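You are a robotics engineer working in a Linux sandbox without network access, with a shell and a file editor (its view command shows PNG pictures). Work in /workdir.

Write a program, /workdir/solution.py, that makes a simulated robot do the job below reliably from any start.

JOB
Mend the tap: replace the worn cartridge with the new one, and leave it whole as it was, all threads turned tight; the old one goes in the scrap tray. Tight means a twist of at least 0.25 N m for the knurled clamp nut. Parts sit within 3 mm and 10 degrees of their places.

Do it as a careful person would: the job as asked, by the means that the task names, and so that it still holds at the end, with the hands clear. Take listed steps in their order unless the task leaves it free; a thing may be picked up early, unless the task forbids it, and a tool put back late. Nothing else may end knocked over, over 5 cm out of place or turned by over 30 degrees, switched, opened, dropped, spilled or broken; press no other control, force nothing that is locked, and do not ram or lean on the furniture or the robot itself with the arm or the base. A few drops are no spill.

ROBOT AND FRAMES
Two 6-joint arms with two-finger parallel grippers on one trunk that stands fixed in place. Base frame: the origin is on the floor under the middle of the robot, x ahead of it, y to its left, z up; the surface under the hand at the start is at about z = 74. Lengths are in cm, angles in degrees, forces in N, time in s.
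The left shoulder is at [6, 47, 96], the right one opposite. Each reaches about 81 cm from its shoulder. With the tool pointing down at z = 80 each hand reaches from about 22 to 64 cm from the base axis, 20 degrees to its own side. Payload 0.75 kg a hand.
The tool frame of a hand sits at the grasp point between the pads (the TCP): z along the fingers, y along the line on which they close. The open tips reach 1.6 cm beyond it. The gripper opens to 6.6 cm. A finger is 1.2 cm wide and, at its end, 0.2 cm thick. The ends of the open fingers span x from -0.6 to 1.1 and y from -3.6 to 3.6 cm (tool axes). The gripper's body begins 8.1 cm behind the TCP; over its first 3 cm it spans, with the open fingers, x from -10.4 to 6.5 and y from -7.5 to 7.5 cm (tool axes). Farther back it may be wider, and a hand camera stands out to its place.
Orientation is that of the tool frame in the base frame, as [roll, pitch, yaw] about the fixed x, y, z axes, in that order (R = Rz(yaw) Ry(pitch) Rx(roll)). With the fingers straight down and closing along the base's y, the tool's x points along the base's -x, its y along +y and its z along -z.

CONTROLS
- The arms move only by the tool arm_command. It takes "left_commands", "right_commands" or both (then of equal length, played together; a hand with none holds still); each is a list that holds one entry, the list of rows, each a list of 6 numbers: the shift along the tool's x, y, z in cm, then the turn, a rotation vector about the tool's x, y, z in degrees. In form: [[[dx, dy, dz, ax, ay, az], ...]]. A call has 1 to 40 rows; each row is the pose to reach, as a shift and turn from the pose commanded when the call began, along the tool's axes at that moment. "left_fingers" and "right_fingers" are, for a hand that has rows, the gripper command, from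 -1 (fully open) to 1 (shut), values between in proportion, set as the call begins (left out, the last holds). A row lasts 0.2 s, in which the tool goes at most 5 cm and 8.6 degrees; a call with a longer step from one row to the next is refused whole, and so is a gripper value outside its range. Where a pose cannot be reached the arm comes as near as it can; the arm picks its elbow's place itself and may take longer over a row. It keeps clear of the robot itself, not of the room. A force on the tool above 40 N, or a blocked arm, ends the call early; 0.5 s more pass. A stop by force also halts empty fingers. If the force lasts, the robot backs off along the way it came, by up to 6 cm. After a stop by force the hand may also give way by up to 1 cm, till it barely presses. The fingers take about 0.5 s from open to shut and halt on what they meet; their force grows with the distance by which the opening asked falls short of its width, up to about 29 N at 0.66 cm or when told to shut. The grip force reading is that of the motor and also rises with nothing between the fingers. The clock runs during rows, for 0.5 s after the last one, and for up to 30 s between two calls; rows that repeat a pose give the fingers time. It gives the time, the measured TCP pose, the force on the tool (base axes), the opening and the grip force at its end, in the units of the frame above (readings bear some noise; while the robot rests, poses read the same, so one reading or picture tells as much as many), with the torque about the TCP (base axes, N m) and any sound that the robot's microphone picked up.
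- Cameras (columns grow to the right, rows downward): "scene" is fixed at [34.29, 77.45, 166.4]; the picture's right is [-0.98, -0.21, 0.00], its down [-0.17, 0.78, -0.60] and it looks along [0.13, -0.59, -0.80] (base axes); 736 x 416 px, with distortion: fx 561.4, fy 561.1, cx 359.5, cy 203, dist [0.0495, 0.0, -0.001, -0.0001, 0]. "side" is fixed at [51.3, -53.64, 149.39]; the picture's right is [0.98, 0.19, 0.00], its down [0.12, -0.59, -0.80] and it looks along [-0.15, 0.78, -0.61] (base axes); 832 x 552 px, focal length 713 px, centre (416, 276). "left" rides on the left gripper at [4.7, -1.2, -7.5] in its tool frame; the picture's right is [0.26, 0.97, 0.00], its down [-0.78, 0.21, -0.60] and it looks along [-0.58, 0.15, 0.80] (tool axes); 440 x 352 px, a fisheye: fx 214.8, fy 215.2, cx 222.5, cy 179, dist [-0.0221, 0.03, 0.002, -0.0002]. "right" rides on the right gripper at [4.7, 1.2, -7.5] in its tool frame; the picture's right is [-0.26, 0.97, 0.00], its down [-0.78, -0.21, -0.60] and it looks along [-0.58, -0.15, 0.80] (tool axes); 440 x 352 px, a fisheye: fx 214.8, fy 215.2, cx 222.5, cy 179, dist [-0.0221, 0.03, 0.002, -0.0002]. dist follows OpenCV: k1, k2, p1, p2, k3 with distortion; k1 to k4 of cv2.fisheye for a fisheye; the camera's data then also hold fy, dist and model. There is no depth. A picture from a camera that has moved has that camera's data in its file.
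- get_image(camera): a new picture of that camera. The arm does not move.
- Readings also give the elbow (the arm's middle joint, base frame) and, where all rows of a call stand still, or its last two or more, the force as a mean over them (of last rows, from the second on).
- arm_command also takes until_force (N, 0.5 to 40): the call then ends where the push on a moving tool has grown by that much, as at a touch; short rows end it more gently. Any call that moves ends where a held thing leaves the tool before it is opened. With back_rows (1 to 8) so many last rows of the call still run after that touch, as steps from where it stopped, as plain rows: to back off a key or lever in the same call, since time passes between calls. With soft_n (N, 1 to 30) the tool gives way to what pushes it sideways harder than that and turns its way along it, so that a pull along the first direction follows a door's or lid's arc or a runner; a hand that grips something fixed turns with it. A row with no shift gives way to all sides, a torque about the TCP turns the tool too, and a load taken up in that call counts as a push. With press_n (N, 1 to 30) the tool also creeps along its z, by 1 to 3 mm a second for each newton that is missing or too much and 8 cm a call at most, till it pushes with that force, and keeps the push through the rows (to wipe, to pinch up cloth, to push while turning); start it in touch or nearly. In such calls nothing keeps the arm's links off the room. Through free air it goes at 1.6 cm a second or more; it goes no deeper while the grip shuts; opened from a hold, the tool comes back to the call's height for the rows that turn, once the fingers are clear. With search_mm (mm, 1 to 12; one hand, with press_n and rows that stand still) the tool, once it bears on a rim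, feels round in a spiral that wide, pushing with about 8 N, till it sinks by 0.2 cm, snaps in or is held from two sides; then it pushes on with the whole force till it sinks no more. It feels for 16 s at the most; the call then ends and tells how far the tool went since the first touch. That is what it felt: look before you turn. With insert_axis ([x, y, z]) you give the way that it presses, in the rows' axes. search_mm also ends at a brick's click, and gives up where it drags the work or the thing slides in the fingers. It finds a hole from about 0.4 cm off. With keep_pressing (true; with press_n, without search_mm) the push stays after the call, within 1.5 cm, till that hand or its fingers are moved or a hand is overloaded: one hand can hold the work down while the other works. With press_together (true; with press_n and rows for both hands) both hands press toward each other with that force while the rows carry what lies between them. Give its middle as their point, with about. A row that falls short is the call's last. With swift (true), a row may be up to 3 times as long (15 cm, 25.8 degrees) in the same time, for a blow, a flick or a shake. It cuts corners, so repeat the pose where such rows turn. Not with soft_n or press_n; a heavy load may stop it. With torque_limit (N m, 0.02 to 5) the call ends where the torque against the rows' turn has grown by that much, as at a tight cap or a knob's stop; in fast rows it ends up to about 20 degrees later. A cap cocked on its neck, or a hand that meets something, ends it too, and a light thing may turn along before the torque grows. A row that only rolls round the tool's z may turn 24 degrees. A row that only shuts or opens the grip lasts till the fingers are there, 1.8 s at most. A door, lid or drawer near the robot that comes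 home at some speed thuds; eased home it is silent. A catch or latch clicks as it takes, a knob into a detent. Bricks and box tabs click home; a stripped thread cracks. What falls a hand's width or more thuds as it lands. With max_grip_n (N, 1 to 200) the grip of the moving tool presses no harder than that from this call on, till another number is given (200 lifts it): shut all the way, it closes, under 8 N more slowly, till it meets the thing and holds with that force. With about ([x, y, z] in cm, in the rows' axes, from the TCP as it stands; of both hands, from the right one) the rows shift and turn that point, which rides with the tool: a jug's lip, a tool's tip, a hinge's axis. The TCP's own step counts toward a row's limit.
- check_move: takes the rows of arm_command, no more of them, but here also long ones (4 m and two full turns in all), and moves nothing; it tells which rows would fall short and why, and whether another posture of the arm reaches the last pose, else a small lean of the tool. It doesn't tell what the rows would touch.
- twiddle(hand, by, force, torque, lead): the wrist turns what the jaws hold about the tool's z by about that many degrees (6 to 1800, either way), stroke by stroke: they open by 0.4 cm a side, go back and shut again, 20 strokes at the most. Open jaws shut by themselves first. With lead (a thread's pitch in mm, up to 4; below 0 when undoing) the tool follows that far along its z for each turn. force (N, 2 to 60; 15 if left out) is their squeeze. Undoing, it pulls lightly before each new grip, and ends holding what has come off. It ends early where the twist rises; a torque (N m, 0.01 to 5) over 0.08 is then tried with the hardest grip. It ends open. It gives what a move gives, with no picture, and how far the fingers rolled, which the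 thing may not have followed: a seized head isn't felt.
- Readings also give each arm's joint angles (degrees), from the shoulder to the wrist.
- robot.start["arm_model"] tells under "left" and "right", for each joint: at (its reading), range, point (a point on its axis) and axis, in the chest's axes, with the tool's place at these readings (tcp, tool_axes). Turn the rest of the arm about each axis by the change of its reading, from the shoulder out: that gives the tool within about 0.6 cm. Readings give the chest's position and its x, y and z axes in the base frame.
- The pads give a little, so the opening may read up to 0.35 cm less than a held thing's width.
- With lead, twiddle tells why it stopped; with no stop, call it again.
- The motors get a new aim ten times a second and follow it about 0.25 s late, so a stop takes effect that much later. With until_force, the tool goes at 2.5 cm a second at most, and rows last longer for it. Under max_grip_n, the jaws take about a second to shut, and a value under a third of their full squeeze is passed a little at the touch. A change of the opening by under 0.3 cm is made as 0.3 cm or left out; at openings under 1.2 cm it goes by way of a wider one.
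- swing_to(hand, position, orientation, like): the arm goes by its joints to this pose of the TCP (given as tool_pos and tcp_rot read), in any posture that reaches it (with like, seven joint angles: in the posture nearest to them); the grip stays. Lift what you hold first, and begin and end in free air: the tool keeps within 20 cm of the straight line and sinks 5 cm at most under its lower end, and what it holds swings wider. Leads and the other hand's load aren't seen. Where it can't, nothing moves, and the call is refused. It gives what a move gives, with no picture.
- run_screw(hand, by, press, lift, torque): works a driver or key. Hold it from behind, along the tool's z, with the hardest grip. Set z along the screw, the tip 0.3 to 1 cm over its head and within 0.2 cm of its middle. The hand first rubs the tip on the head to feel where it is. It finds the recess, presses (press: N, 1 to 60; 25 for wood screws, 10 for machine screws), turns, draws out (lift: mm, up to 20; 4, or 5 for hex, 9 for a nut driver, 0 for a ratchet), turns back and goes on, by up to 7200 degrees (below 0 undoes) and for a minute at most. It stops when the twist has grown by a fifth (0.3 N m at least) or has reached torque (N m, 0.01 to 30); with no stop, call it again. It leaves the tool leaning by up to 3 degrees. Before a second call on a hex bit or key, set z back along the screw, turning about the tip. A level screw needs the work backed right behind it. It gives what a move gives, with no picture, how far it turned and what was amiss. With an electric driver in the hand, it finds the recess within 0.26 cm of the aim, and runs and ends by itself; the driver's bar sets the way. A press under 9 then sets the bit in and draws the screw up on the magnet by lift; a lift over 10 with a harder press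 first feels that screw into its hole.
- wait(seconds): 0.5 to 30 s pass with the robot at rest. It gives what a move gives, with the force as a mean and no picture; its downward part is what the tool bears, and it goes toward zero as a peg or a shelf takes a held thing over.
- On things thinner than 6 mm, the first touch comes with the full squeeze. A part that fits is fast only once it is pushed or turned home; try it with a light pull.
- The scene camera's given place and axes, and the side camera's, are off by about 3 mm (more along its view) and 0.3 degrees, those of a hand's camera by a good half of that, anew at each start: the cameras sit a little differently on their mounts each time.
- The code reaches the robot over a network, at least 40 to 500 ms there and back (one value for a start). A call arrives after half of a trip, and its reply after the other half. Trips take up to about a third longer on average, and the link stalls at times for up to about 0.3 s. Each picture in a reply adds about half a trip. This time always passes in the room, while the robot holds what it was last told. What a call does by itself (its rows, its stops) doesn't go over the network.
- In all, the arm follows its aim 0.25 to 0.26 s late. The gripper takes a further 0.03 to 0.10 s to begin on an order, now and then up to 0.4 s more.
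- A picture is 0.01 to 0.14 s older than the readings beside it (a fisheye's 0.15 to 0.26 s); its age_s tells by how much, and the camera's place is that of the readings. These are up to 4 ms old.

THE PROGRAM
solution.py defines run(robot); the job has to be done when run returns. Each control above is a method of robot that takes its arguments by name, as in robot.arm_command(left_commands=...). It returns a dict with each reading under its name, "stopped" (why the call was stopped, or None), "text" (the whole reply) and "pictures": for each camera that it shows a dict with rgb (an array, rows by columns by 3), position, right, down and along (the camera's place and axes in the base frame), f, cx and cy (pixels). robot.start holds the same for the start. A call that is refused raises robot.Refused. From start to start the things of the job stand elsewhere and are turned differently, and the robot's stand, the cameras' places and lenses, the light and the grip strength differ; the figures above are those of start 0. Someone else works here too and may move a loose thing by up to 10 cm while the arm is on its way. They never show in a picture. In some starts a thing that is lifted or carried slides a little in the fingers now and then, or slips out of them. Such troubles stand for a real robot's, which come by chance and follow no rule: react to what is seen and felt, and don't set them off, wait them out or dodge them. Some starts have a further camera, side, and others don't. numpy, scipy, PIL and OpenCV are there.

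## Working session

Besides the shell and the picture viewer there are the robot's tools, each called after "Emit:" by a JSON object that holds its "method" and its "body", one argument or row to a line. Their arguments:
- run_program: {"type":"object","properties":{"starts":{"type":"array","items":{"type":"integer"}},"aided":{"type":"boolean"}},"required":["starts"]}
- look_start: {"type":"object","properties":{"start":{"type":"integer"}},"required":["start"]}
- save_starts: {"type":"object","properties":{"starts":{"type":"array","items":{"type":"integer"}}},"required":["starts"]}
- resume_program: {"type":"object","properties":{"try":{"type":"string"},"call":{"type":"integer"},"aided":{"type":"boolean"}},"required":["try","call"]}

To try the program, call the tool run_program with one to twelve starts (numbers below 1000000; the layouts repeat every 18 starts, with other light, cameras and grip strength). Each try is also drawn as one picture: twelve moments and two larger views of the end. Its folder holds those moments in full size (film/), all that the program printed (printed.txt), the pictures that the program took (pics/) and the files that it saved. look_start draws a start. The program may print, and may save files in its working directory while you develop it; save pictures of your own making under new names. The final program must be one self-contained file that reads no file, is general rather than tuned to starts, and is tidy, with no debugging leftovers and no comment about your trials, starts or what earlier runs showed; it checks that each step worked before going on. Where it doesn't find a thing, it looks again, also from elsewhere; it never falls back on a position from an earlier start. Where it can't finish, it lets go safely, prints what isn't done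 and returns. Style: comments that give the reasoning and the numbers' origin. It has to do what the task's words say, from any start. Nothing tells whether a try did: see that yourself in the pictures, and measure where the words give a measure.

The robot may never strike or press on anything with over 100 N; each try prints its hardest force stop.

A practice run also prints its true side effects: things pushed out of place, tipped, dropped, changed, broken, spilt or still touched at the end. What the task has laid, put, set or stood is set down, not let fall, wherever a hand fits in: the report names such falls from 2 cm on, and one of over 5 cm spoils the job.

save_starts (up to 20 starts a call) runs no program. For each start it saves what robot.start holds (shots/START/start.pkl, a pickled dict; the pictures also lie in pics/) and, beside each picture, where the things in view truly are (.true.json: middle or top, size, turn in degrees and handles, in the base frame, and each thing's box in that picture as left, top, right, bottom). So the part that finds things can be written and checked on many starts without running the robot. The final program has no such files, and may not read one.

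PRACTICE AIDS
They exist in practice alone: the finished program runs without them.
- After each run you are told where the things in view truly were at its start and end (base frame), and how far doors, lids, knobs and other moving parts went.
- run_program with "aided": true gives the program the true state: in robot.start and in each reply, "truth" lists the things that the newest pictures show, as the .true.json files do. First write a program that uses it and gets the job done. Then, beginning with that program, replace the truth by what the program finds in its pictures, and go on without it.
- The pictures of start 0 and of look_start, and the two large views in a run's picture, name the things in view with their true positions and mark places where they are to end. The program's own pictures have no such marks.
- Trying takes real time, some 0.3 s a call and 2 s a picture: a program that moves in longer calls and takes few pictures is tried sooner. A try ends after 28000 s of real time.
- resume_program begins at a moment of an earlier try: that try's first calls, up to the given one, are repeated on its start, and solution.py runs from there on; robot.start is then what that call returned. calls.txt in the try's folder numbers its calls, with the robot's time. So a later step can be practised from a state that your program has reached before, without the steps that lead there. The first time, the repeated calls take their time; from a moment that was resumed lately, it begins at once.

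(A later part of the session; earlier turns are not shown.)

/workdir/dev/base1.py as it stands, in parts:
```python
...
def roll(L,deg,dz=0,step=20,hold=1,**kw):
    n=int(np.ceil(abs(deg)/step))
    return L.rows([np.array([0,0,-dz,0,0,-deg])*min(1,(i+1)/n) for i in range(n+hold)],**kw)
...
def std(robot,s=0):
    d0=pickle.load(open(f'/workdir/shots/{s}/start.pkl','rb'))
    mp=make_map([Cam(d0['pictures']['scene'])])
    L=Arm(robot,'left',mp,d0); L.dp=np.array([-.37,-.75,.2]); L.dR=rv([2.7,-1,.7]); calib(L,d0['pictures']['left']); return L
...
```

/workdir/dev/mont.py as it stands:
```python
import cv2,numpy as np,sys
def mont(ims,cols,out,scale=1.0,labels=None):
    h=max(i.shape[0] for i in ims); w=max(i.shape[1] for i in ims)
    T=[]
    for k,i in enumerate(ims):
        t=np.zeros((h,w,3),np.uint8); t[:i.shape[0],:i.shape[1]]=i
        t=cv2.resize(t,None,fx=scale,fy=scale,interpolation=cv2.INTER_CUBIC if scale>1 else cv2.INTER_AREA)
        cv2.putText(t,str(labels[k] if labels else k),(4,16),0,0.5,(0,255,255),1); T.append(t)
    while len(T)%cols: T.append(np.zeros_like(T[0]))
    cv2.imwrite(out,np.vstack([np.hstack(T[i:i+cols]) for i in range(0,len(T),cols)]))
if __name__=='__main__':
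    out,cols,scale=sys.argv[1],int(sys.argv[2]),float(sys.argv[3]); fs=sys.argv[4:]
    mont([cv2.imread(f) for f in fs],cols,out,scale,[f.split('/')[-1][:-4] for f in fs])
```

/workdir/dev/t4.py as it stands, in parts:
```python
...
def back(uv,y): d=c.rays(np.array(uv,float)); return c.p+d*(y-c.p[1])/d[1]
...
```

View /workdir/v/a.png

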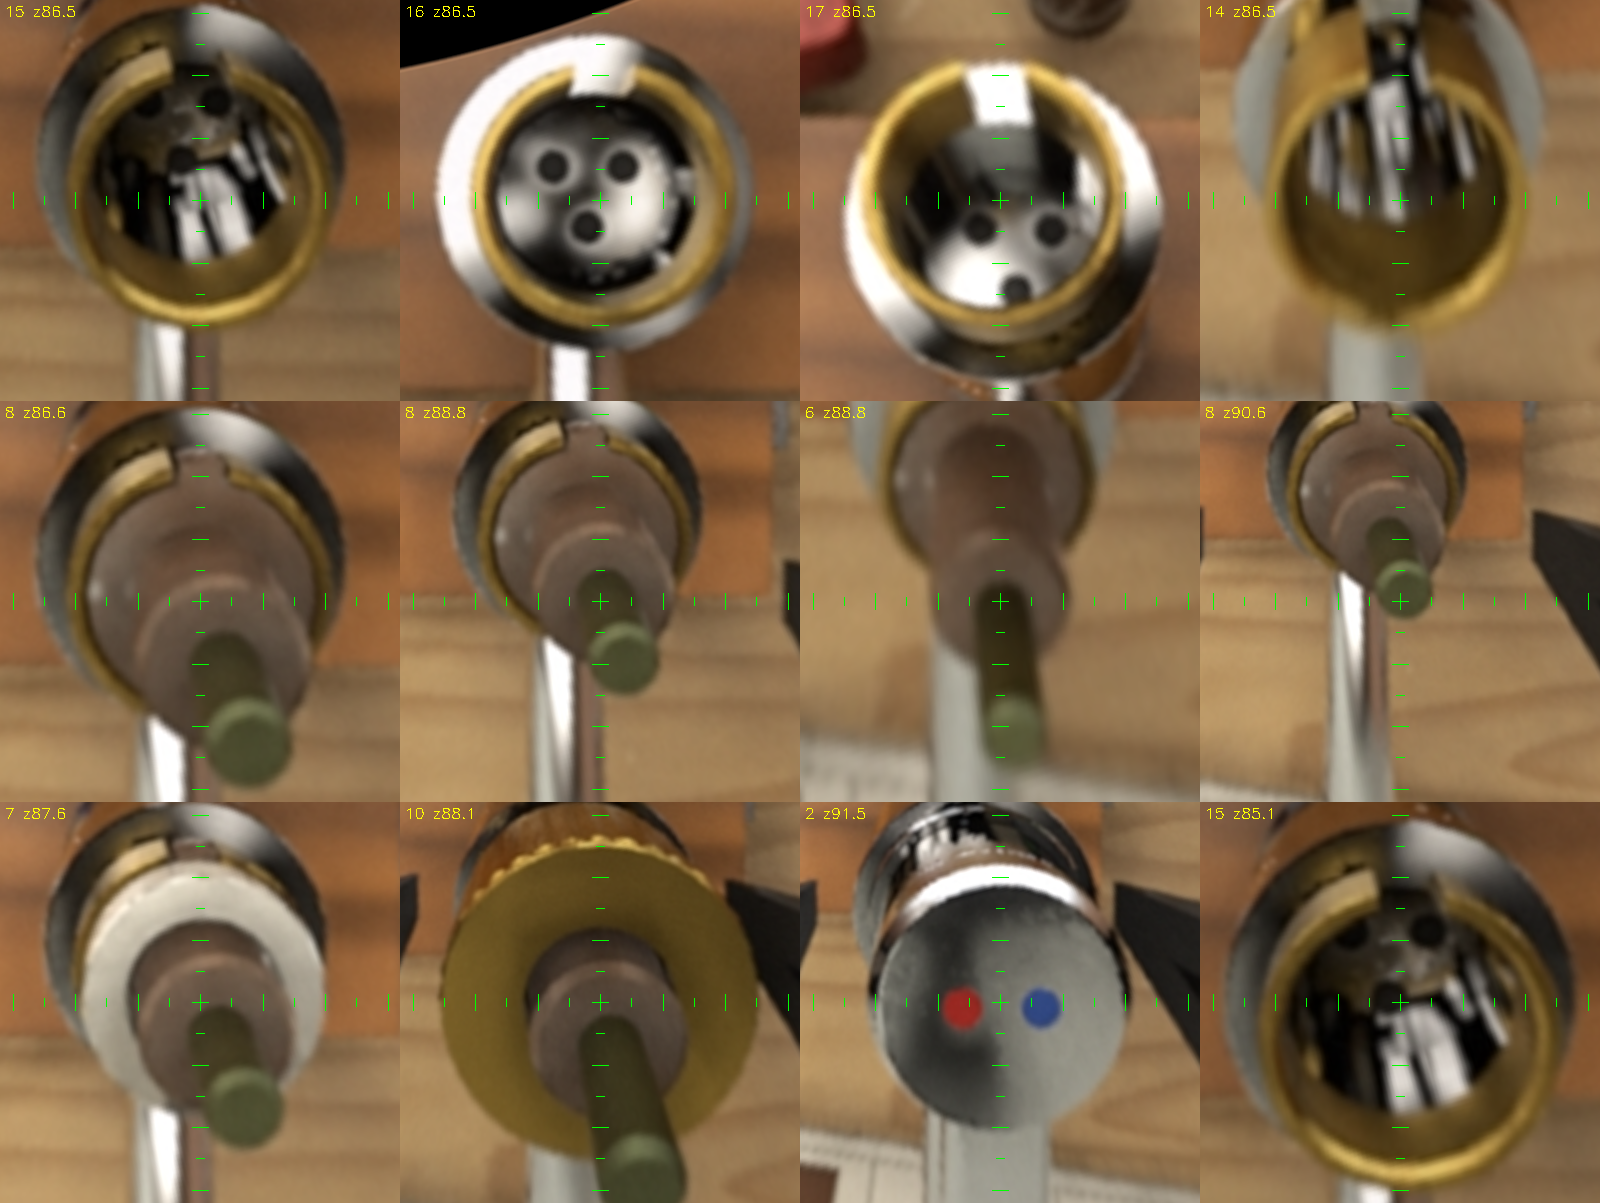

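```bash
mkdir -p /workdir/src; cd /workdir/src; cat > a_head.py <<'EOF'
"""Replace the worn cartridge of a mixer tap.

The leaflet gives the stack from below: cartridge (lug in the notch), pressure ring, clamp nut,
shroud, lever (over the spout).  The left hand takes the stack off, stands the parts on the
bench and puts them back.  A cartridge that lies, or has to go, beyond its reach is passed on
by way of a spot on the bench that both hands reach.

The fits leave under a millimetre of play, while the arms' readings are off by millimetres and
degrees.  So the true pose of a hand is measured: the grain of the bench, seen by the fixed
camera, is a map, and each picture of a hand's camera is matched to it.  All places below are
in that map's frame (close to the base frame), in cm and degrees.
"""
import copy

import cv2
import numpy as np
from scipy.ndimage import gaussian_filter1d, map_coordinates
from scipy.optimize import least_squares
from scipy.spatial.transform import Rotation

BENCH_Z = 74.0
UP = np.array([0.0, 0.0, 1.0])


class Trouble(Exception):
    """A step did not work and cannot be put right."""


# ---------------------------------------------------------------------------------------------
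# Geometry
# ---------------------------------------------------------------------------------------------

def turn(vector):
    """Rotation matrix of a rotation vector in degrees."""
    return Rotation.from_rotvec(np.array(vector, float), degrees=True).as_matrix()


def turn_of(matrix):
    """Rotation vector, in degrees, of a rotation matrix."""
    return Rotation.from_matrix(matrix).as_rotvec(degrees=True)


def unit(v):
    return v / (np.linalg.norm(v, axis=-1, keepdims=True) + 1e-12)


def swing(a, b):
    """The smallest rotation that takes direction a to direction b."""
    axis = np.cross(a, b)
    return turn(unit(axis) * np.degrees(np.arctan2(np.linalg.norm(axis), np.dot(a, b))))


def angle_between(a, b):
    return np.degrees(np.arccos(np.clip(np.dot(unit(a), unit(b)), -1, 1)))


def wrap(angle):
    return (angle + 180) % 360 - 180


def bearing(v):
    return np.degrees(np.arctan2(v[1], v[0]))


def heading(angle):
    return np.array([np.cos(np.radians(angle)), np.sin(np.radians(angle)), 0.0])


def at_height(place, z):
    return np.array([place[0], place[1], z], float)


def apart(a, b):
    """Level distance between two places."""
    return float(np.hypot(a[0] - b[0], a[1] - b[1]))


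def tool_rot(yaw, lean=0.0):
    """Fingers down, leaning ahead by `lean`.  At yaw 0 the camera is on the robot's side."""
    return turn([0, 0, yaw]) @ turn([0, -lean, 0]) @ np.diag([-1.0, 1.0, -1.0])


EOF
cat > b_camera.py <<'EOF'
# ---------------------------------------------------------------------------------------------
# Pictures
# ---------------------------------------------------------------------------------------------

def blur(image, sigma):
    return cv2.GaussianBlur(image, (0, 0), sigma)


def disc(radius):
    return cv2.getStructuringElement(cv2.MORPH_ELLIPSE, (2 * int(radius) + 1,) * 2)


class View:
    """One picture, with the lens and the pose (p, R) of its camera."""

    def __init__(self, picture):
        self.rgb = np.asarray(picture["rgb"])
        self.height, self.width = self.rgb.shape[:2]
        self.p = np.array(picture["position"], float)
        u, _, vt = np.linalg.svd(np.array([picture[k] for k in ("right", "down", "along")]).T)
        self.R = u @ vt
        self.focal = np.array([picture["f"], picture.get("fy", picture["f"])], float)
        self.centre = np.array([picture["cx"], picture["cy"]], float)
        self.fisheye = picture.get("model") == "fisheye"
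        self.k = np.array(picture.get("dist", np.zeros(5)), float)
        self._tint = None

    def placed(self, p, R):
        """The same picture with another pose of the camera."""
        other = copy.copy(self)
        other.p, other.R = np.array(p, float), R
        return other

    def _bend(self, theta):
        t, k = theta ** 2, self.k
        return 1 + t * (k[0] + t * (k[1] + t * (k[2] + t * k[3])))

    def _distort(self, a, b):
        k, r2 = self.k, a * a + b * b
        gain = 1 + r2 * (k[0] + r2 * (k[1] + r2 * k[4]))
        return (a * gain + 2 * k[2] * a * b + k[3] * (r2 + 2 * a * a),
                b * gain + k[2] * (r2 + 2 * b * b) + 2 * k[3] * a * b)

    def project(self, points):
        q = (np.asarray(points, float) - self.p) @ self.R
        x, y, z = q[..., 0], q[..., 1], q[..., 2]
        if self.fisheye:
            r = np.hypot(x, y) + 1e-9
            theta = np.arctan2(r, z)
            gain = theta * self._bend(theta) / r
            a, b = x * gain, y * gain
        else:
            z = np.maximum(z, 1e-3)
            a, b = self._distort(x / z, y / z)
        return np.stack([a, b], -1) * self.focal + self.centre

    def rays(self, pixels):
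        q = (np.asarray(pixels, float) - self.centre) / self.focal
        a, b = q[..., 0], q[..., 1]
        if self.fisheye:
            r = theta = np.hypot(a, b) + 1e-9
            for _ in range(6):
                theta = r / self._bend(theta)
            rays = np.stack([np.sin(theta) * a / r, np.sin(theta) * b / r, np.cos(theta)], -1)
        else:
            x, y = a, b
            for _ in range(6):
                da, db = self._distort(x, y)
                x, y = x + a - da, y + b - db
            rays = unit(np.stack([x, y, np.ones_like(x)], -1))
        return rays @ self.R.T

    def hit(self, pixels, z):
        """Where the rays of these pixels meet the level z (far away, if they don't)."""
        d = self.rays(pixels)
        return self.p + d * ((z - self.p[2]) / np.minimum(d[..., 2:], -1e-3))

    def pixels(self):
        return np.stack(np.meshgrid(np.arange(self.width), np.arange(self.height)), -1)

    def shows(self, pixels, margin=3):
        """Whether pixels lie in the picture; a fisheye's corners are dark from 1.09 f on."""
        u, v = pixels[..., 0], pixels[..., 1]
        inside = (u > margin) & (u < self.width - margin) & (v > margin) & (v < self.height - margin)
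        if self.fisheye:
            inside &= np.linalg.norm((pixels - self.centre) / self.focal, axis=-1) < 1.06
        return inside

    def sample(self, image, points, how=cv2.INTER_LINEAR):
        """The values of an image of this view at a 2-D array of points."""
        uv = self.project(points).astype(np.float32)
        return cv2.remap(image, uv[..., 0], uv[..., 1], how)

    def tint(self):
        """Redness log(r/g), yellowness log(g/b) and lightness log(g), less those of the bench.

        Measured against the bench, they don't depend on the camera's gain or colour cast.
        """
        if self._tint is None:
            log = np.log(blur(self.rgb.astype(np.float32), 0.7) + 4)
            tint = np.dstack([log[..., 0] - log[..., 1], log[..., 1] - log[..., 2], log[..., 1]])
            spot = self.hit(self.pixels(), BENCH_Z)
            near = (np.abs(spot[..., 0] - 43) < 25) & (np.abs(spot[..., 1] - 15) < 50)
            wood = (near & (tint[..., 0] > 0.08) & (tint[..., 0] < 0.55) & (tint[..., 1] > 0.25)
                    & (tint[..., 2] > np.log(50)))
            self._tint = tint - np.median(tint[wood] if wood.sum() > 500 else tint.reshape(-1, 3), 0)
        return self._tint


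def level_grid(centre, z, half, step):
    """A square of points at the level z; rows run along x, columns along y."""
    s = np.arange(-round(half / step), round(half / step) + 1) * step
    x, y = np.meshgrid(centre[0] + s, centre[1] + s, indexing="ij")
    return np.dstack([x, y, np.full_like(x, z)])


def find_edges(view, image, points, tangents, reach, signed=False):
    """Look across the picture of a contour, `reach` pixels to either side, for the best edge.

    Gives the edges' pixels, the contour's normals and the edges' steepness.  With `signed`,
    only edges count that get lighter toward the contour's left.
    """
    uv = view.project(points)
    along = unit(view.project(points + 1e-3 * tangents) - uv)
    normal = np.c_[along[:, 1], -along[:, 0]]
    s = np.arange(-reach - 2, reach + 2.01, 0.25)
    line = uv[:, None] + s[None, :, None] * normal[:, None]
    slopes = np.array([gaussian_filter1d(map_coordinates(
        channel, [line[..., 1], line[..., 0]], order=1, mode="nearest"), 3, axis=1, order=1) * 4
        for channel in np.moveaxis(np.atleast_3d(image), 2, 0)])
    steep = slopes.mean(0) if signed else np.sqrt((slopes ** 2).mean(0))
    # Only true peaks count, and of two like ones the nearer.
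    peak = (steep >= np.roll(steep, 1, 1)) & (steep > np.roll(steep, -1, 1)) & (np.abs(s) <= reach)
    best = (steep * peak * (1 - 0.5 * (s / reach) ** 2)).argmax(1)
    rows = np.arange(len(uv))
    return uv + s[best, None] * normal, normal, (steep * peak)[rows, best] * view.shows(uv)


EOF
cat > c_bench.py <<'EOF'
# ---------------------------------------------------------------------------------------------
# The bench as a map
# ---------------------------------------------------------------------------------------------

def band_pass(image, mask, fine, coarse):
    """Keep the detail between two scales (pixels), from the masked pixels alone."""
    def mean(sigma):
        return blur(image * mask, sigma) / (blur(mask, sigma) + 1e-4)
    return (mean(fine) - mean(coarse)) * mask


class Bench:
    """The grain of the bench from above, and the matching of pictures to it."""

    STEP = 0.125                # cm a cell: about a hand camera's pixel from working height

    def __init__(self):
        x, y = np.meshgrid(np.arange(16, 92, self.STEP), np.arange(-44, 76, self.STEP), indexing="ij")
        self.points = np.dstack([x, y, np.full_like(x, BENCH_Z)])
        self.views = []
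        self.hidden = np.zeros((0, 4))      # balls (x, y, z, radius) that may mirror the wood
        self.rebuild()

    def wood(self, view):
        """The picture's log lightness, and the mask of what has the bench's colour."""
        red, yellow, light = np.moveaxis(view.tint(), 2, 0)
        rays = view.rays(view.pixels())
        usable = (light > -0.9) & (rays[..., 2] < -0.3) & view.shows(view.pixels(), 1)
        plain = usable & (np.abs(red) < 0.1) & (np.abs(yellow) < 0.2)
        # Knots are redder, as the tap's block is, but under 4.5 cm across.
        brown = usable & ~plain & (red > 0) & (red < 0.4) & (np.abs(yellow) < 0.25)
        count, labels, stats, middles = cv2.connectedComponentsWithStats((~plain).astype(np.uint8))
        size = stats[:, 2:4].max(1) * np.linalg.norm(view.hit(middles, BENCH_Z) - view.p, axis=1)
        share = np.bincount(labels.ravel(), brown.ravel(), count) / np.maximum(stats[:, 4], 1)
        mask = plain | ((size / view.focal[0] < 4.5) & (share > 0.95))[labels]
        for ball in self.hidden:
            way = ball[:3] - view.p
            mask &= rays @ unit(way) < np.sqrt(max(0, 1 - ball[3] ** 2 / (way @ way)))
        return (np.log(view.rgb.astype(np.float32).mean(2) + 4),
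                cv2.erode(mask.astype(np.uint8), disc(2)).astype(np.float32))

    @staticmethod
    def flatten(view, image, mask, points):
        return (view.sample(image, points, cv2.INTER_CUBIC),
                (view.sample(mask, points) > 0.99).astype(np.float32))

    def rebuild(self):
        views, self.views = self.views, []
        self.total = np.zeros(self.points.shape[:2], np.float32)
        self.weight = np.zeros_like(self.total)
        for view in views:
            self.add(view)

    def add(self, view):
        """Blend a picture of known pose into the map; finer pixels count for more."""
        image, mask = self.flatten(view, *self.wood(view), self.points)
        distance = np.linalg.norm(self.points - view.p, axis=2)
        cells_a_pixel = distance ** 2 / (view.p[2] - BENCH_Z) / view.focal[0] / self.STEP
        weight = (mask / (1 + cells_a_pixel ** 2)).astype(np.float32)
        self.total += weight * band_pass(image, mask, 0.3, 2.0 / self.STEP)
        self.weight += weight
        self.views.append(view)

    def rescale(self, factor, about):
        """Stretch the map's frame about a point of the bench."""
        self.views = [v.placed(about + factor * (v.p - about), v.R) for v in self.views]
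        self.rebuild()

    def is_bare(self, place, radius):
        """Whether the pictures showed nothing but wood round this place."""
        near = np.hypot(self.points[..., 0] - place[0], self.points[..., 1] - place[1]) < radius
        return near.any() and (self.weight[near] > 0).mean() > 0.97

    def _layer(self, view, skip):
        """The part of the map that a camera may see, with every skip-th cell."""
        reach = 1.5 * (view.p[2] - BENCH_Z) + 4
        middle = view.hit(view.centre, BENCH_Z) * 0.5 + view.p * 0.5
        if not view.fisheye:
            middle, reach = self.points.mean((0, 1)), 100
        low, high = [np.maximum(0, (middle[:2] + d - self.points[0, 0, :2]) / self.STEP).astype(int)
                     for d in (-reach, reach)]
        part = np.s_[low[0]:high[0]:skip, low[1]:high[1]:skip]
        grain = self.total / (self.weight + 1e-9)
        return (self.points[part], blur(grain, 0.4 * skip)[part],
                (self.weight[part] > 0).astype(np.float32))

    def _refine(self, view, picture, layer, scales, rounds, prior):
        """Gauss-Newton on the camera's pose; gives the view and the grains' correlation."""
        points, grain, known = layer
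        cell = points[1, 0, 0] - points[0, 0, 0]
        image = blur(picture[0], 0.4 * cell / self.STEP)
        start, stiffness = prior
        score = 0.0
        for _ in range(rounds):
            seen, mask = self.flatten(view, image, picture[1], points)
            mask *= known
            ok = cv2.erode(mask, disc(1)) > 0
            if ok.sum() * cell ** 2 < 60:       # less than 60 cm2 of common wood says nothing
                return view, 0.0
            a, b = [band_pass(g, mask, scales[0] / cell, scales[1] / cell) for g in (seen, grain)]
            a, b = a / a[ok].std(), b / b[ok].std()
            dx, dy = [g[ok] for g in np.gradient((a + b) / 2, cell)]
            ray = points[ok] - view.p
            pull = np.c_[dx, dy, -(dx * ray[:, 0] + dy * ray[:, 1]) / ray[:, 2]]
            jacobian = np.c_[pull, np.radians(np.cross(ray, pull))]
            misfit = (a - b)[ok]
            spread = 1.48 * np.median(np.abs(misfit)) + 0.05
            # Steep rays count most; misfits are alike over about 1 cm2, which makes one sample.
            weight = unit(ray)[:, 2] ** 2 / (1 + (misfit / (1.5 * spread)) ** 2) * (cell / spread) ** 2
            drift = np.r_[view.p - start.p, turn_of(view.R @ start.R.T)]
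            step = 1.2 * np.linalg.solve(jacobian.T @ (jacobian * weight[:, None]) + np.diag(stiffness),
                                         jacobian.T @ (weight * misfit) - stiffness * drift)
            view = view.placed(view.p + step[:3], turn(step[3:]) @ view.R)
            score = np.average(a[ok] * b[ok], weights=weight) / np.sqrt(
                np.average(a[ok] ** 2, weights=weight) * np.average(b[ok] ** 2, weights=weight))
            if np.abs(step).max() < 0.08 * cell:
                break
        return view, score

    def _guesses(self, view, picture, layer, spread):
        """The best few poses among tilts of up to `spread` degrees, each at its best shift."""
        points, grain, known = layer
        cell, slack = points[1, 0, 0] - points[0, 0, 0], 5
        target = np.pad(band_pass(grain, known, 0.6, 2.5 / cell), slack)
        image, found = blur(picture[0], 1.6), []
        tilts = np.arange(-spread, spread + 0.1, 2.0)
        for tilt in [(a, b, c) for a in tilts for b in tilts for c in (-3, 0, 3)]:
            guess = view.placed(view.p, turn(tilt) @ view.R)
            seen, mask = self.flatten(guess, image, picture[1], points)
            seen = np.clip(band_pass(seen, mask * known, 0.6, 2.5 / cell), -0.06, 0.06)
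            match = cv2.matchTemplate(target, seen, cv2.TM_CCORR) / (np.linalg.norm(seen) + 1e-6)
            i, j = np.unravel_index(match.argmax(), match.shape)
            found.append((match.max(), guess.placed(view.p + cell * np.array([i - slack, j - slack, 0]),
                                                    guess.R)))
        return [guess for _, guess in sorted(found, key=lambda f: -f[0])[:5]]

    def match(self, view, cm, degrees):
        """The view with its true pose, given one that is good to about so many cm and degrees.

        Also gives the correlation of the picture with the map: about 0.9 where they fit.
        """
        picture = self.wood(view)
        prior = view, 1 / np.repeat([cm, degrees], 3) ** 2.0
        coarse = self._layer(view, 4)
        guesses = self._guesses(view, picture, coarse, 2 * round(degrees)) if degrees >= 2 else [view]
        view, score = max((self._refine(g, picture, coarse, (0.5, 2.5), 8, prior) for g in guesses),
                          key=lambda found: found[1])
        for skip, scales in ((2, (0.25, 1.2)), (1, (0.15, 0.8)))[:2 if view.fisheye else 1]:
            view, score = self._refine(view, picture, self._layer(view, skip), scales, 7, prior)
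        return view, score


EOF
cd ../dev; cat > lib.py <<'EOF'
import glob,pickle,json,time,sys
exec(''.join(open(f).read() for f in sorted(glob.glob('/workdir/src/*.py'))))
np.set_printoptions(precision=2, suppress=True, linewidth=160)
from mont import mont
def start(s): return pickle.load(open(f'/workdir/shots/{s}/start.pkl','rb'))
def truth(s):
    o={}
    for f in glob.glob(f'/workdir/shots/{s}/pics/*.true.json'):
        for t in json.load(open(f))['things']: o[t['name']]=t
    return o
EOF
cat > t6.py <<'EOF'
from lib import *
ims=[]
for s in range(18):
    d=start(s); B=Bench(); B.add(View(d['pictures']['scene'])); out=[s]
    for cam in ('side','left','right'):
        v=View(d['pictures'][cam]); t=time.time(); w,sc=B.match(v,1.5,3 if cam!='side' else 2)
        dR=w.R@v.R.T; tp=np.array(d.get(cam+'_tool_pos',[45,15,74]))
        out+=[cam,'%.2f'%sc,w.p+dR@(tp-v.p)-tp,turn_of(dR).round(1),'%.1fs'%(time.time()-t)]
        if sc>.8: B.add(w)
    print(*out)
    if s in(0,7,9,10): ims.append(cv2.cvtColor((np.clip(128+1000*B.total/(B.weight+1e-9),0,255)*(B.weight>0)).astype(np.uint8),8))
mont(ims,2,'../v/a.png',.75)
EOF
python3 t6.py
```

```text
0 side 0.95 [-0.47 -2.08  0.41] [-0.2 -0.  -0.2] 1.0s left 0.90 [-0.28 -0.32  0.63] [ 2.5 -1.7  2.6] 1.9s right 0.95 [-0.59 -0.98  0.46] [1.1 1.4 0.6] 1.7s
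1 side 0.96 [0.69 0.11 0.26] [-0.  -0.4 -0.1] 1.0s left 0.94 [0.43 0.81 0.59] [-0.5  1.3 -1.8] 1.8s right 0.93 [0.69 0.75 0.17] [-2.2 -3.4 -5.3] 1.4s
2 side 0.95 [-0.32 -0.73 -0.1 ] [-0.1  0.  -0. ] 1.0s left 0.96 [-0.37  0.65  0.36] [ 4.2 -0.1 -0.3] 1.2s right 0.95 [-0.5   0.78  0.32] [ 2.  -1.3  2.6] 1.6s
3 side 0.97 [-0.23  1.24  0.18] [ 0.1  0.1 -0.2] 1.0s left 0.90 [0.94 1.   0.2 ] [ 3.4 -2.4 -0. ] 1.9s right 0.93 [0.27 1.02 0.  ] [-1.1 -2.2 -2.2] 1.2s
4 side 0.97 [-1.07 -0.55  0.16] [ 0.   0.2 -0. ] 0.9s left 0.94 [-1.17 -0.79  0.52] [-3.4 -0.3  0.2] 1.7s right 0.96 [-0.26 -0.15  0.23] [-2.5 -2.9 -1.5] 1.4s
5 side 0.94 [-0.73  0.42  0.11] [ 0.1  0.1 -0.1] 1.0s left 0.92 [0.16 0.97 0.61] [0.4 1.5 1.9] 1.5s right 0.86 [-0.26  0.31  0.22] [ 0.5 -0.7  1.1] 1.6s
6 side 0.96 [ 0.18 -1.03 -0.3 ] [-0.2 -0.1  0.1] 0.9s left 0.93 [ 0.61 -0.07  0.13] [ 0.3  0.1 -3.7] 1.7s right 0.94 [ 0.21 -0.09  0.37] [-0.9 -2.8 -0.9] 1.4s
7 side 0.96 [-0.25 -0.23 -0.69] [-0.1  0.2  0. ] 0.9s left 0.93 [-0.19 -0.35 -0.05] [-1.7 -0.4 -4.8] 1.1s right 0.93 [ 0.16 -0.2   0.14] [-2.1 -3.8 -2.6] 1.3s
8 side 0.95 [0.39 0.63 0.39] [-0.3 -0.4  0.1] 0.9s left 0.96 [ 0.91  0.69 -0.28] [-1.7  0.5  2.8] 0.8s right 0.97 [0.76 0.7  0.59] [-0.1  1.2 -0.6] 1.3s
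9 side 0.96 [ 0.31  0.28 -0.32] [ 0.1  0.  -0.5] 0.9s left 0.96 [-0.23  0.78  0.68] [3.9 0.6 1.1] 0.9s right 0.93 [-0.08 -0.3   0.32] [2.6 4.3 1.7] 1.6s
10 side 0.95 [-0.63  0.22 -0.41] [-0.1  0.1  0.1] 0.9s left 0.92 [-0.51  0.75  0.12] [ 0.6 -2.2  0.8] 1.6s right 0.92 [-0.6   0.74  0.28] [0.3 0.2 2. ] 1.3s
11 side 0.95 [-0.25 -1.7   0.54] [-0.1  0.3 -0.2] 0.9s left 0.90 [-0.3  -0.72  0.39] [-0.1 -1.  -2.2] 1.6s right 0.89 [ 0.04 -1.74  0.26] [-2.9  0.   0.3] 1.9s
12 side 0.96 [-0.38 -0.21 -0.04] [-0.1  0.2 -0.3] 0.9s left 0.93 [-0.85 -0.23  0.49] [-2.9  1.9  0.2] 1.6s right 0.94 [-0.51  0.09  0.56] [ 1.1 -0.6 -1.3] 1.3s
13 side 0.97 [ 0.78 -0.76  0.82] [-0.  -0.1  0.1] 0.9s left 0.92 [0.39 0.46 0.19] [-0.4 -0.8  5. ] 1.7s right 0.94 [0.73 0.14 0.77] [-2.  -2.5 -1.5] 1.4s
14 side 0.95 [ 0.56 -0.75 -0.36] [-0.2  0.1 -0.1] 1.0s left 0.90 [ 0.04 -0.18  0.18] [-1.5  0.  -2. ] 1.5s right 0.92 [0.47 0.53 0.45] [-0.7 -3.7  2.7] 1.4s
15 side 0.96 [0.07 0.64 0.03] [ 0.2 -0.1  0.1] 0.8s left 0.91 [ 0.47  0.51 -0.18] [ 3.6 -3.7  1.1] 1.5s right 0.95 [-0.21  0.65  0.3 ] [-0.3 -1.6  1.6] 1.2s
16 side 0.92 [0.02 0.64 0.4 ] [0.6 0.3 0.5] 0.8s left 0.00 [-0.78 -3.55 -0.54] [-6.  6. -3.] 0.8s right 0.89 [0.18 0.37 0.3 ] [-1.5 -2.9 -0.8] 1.4s
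17 side 0.92 [ 0.67 -0.59 -0.02] [ 0.1  0.3 -0.2] 0.9s left 0.93 [ 1.04 -0.16  0.47] [ 4.3 -2.5 -2.6] 1.7s right 0.91 [ 0.33 -0.57  0.14] [-0.5  1.1 -2.3] 1.5s
```

View /workdir/v/a.png

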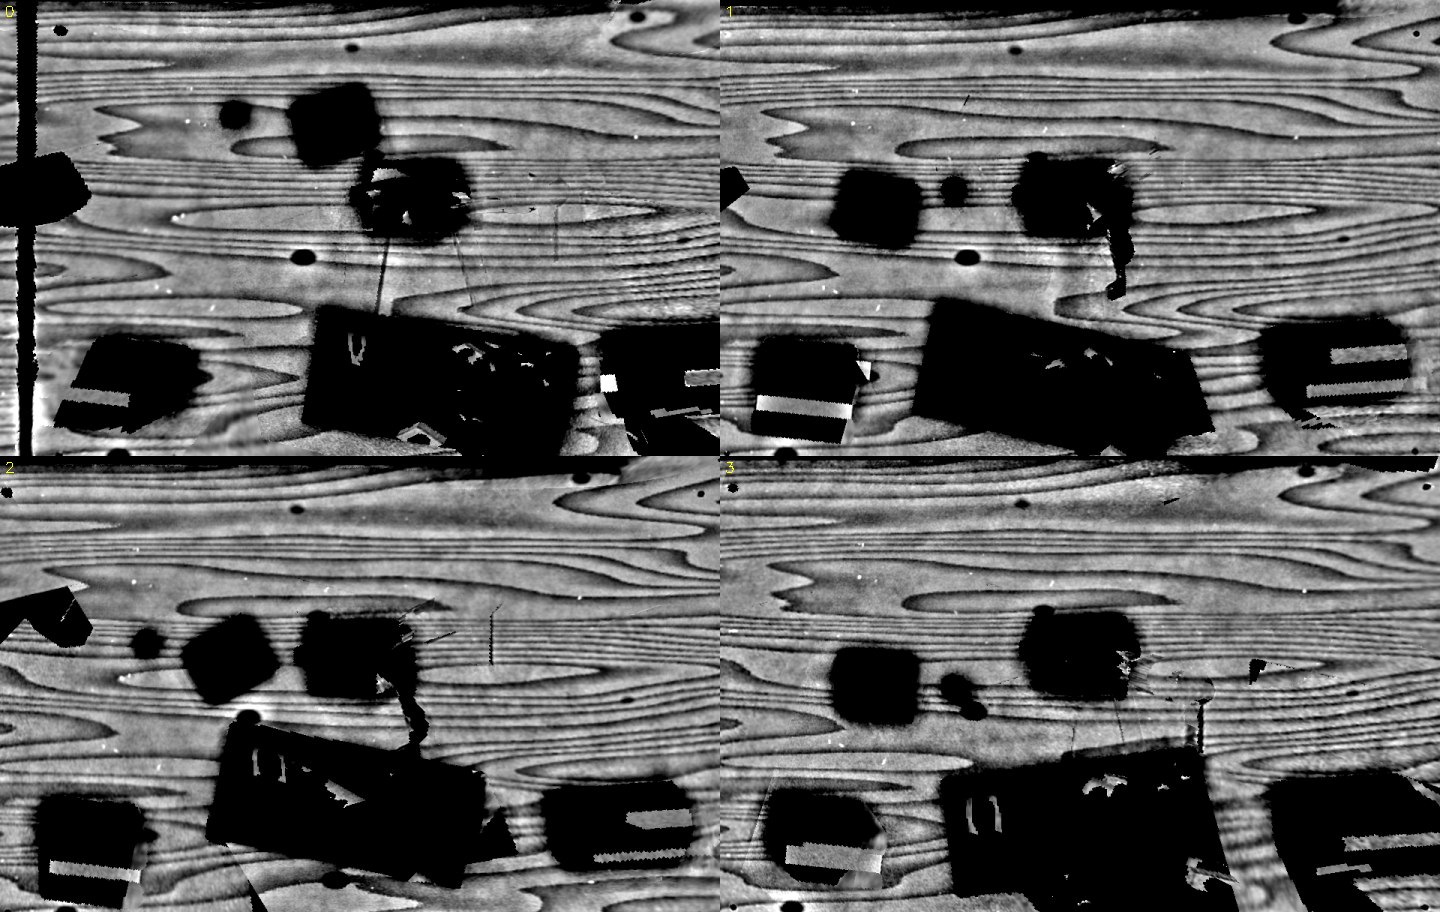

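```bash
cd /workdir/dev; cat > t7.py <<'EOF'
from lib import *
ims=[]
for s in range(18):
  d=start(s); o=[]
  for cam in ('scene','left','right'):
    v=View(d['pictures'][cam]); t=v.tint(); log=np.log(blur(v.rgb.astype(np.float32), 0.7) + 4)
    o.append(np.array([log[0,0,0]-log[0,0,1],log[0,0,1]-log[0,0,2],np.exp(log[0,0,1]-t[0,0,2])+t[0,0,2]])-t[0,0])
    if s==16 and cam!='right': ims+=[v.rgb[...,::-1],cv2.cvtColor(np.uint8(Bench().wood(v)[1]*255),8)]
  print(s,*o)
mont(ims,2,'../v/a.png',.7)
EOF
python3 t7.py
```

```text
0 [  0.24   0.39 118.01] [  0.22   0.37 130.56] [  0.19   0.38 147.88]
1 [  0.24   0.41 142.82] [  0.23   0.41 148.49] [  0.18   0.38 149.83]
2 [  0.19   0.34 145.2 ] [  0.19   0.34 146.72] [  0.16   0.35 160.04]
3 [  0.26   0.39 122.27] [  0.26   0.39 151.59] [  0.23   0.37 148.91]
4 [  0.17   0.28 117.78] [  0.2    0.31 117.15] [  0.17   0.3  137.49]
5 [  0.21   0.33 108.94] [  0.22   0.35 136.78] [  0.22   0.35 139.93]
6 [  0.2    0.36 163.03] [  0.27   0.4  172.13] [  0.22   0.36 179.67]
7 [  0.22   0.34 120.46] [  0.2    0.3  174.66] [  0.24   0.36 137.51]
8 [  0.23   0.3  106.47] [  0.22   0.31 147.62] [  0.19   0.3  143.13]
9 [  0.24   0.4  113.62] [  0.22   0.39 138.  ] [  0.21   0.38 157.58]
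10 [  0.22   0.37 128.22] [  0.18   0.35 142.41] [  0.21   0.35 154.41]
11 [  0.21   0.33 111.4 ] [  0.17   0.32 149.27] [  0.22   0.35 130.08]
12 [  0.27   0.42 109.66] [  0.25   0.43 129.05] [  0.24   0.4  131.91]
13 [  0.2    0.38 135.67] [  0.21   0.39 145.65] [  0.18   0.37 163.72]
14 [  0.18   0.32 112.59] [  0.17   0.31 111.94] [  0.14   0.3  155.45]
15 [  0.19   0.29 130.01] [  0.18   0.29 145.78] [  0.21   0.33 130.74]
16 [ 0.19  0.29 98.56] [ 0.28  0.31 76.44] [  0.17   0.27 128.77]
17 [  0.14   0.27 107.22] [  0.14   0.29 107.39] [  0.17   0.32 132.08]
```

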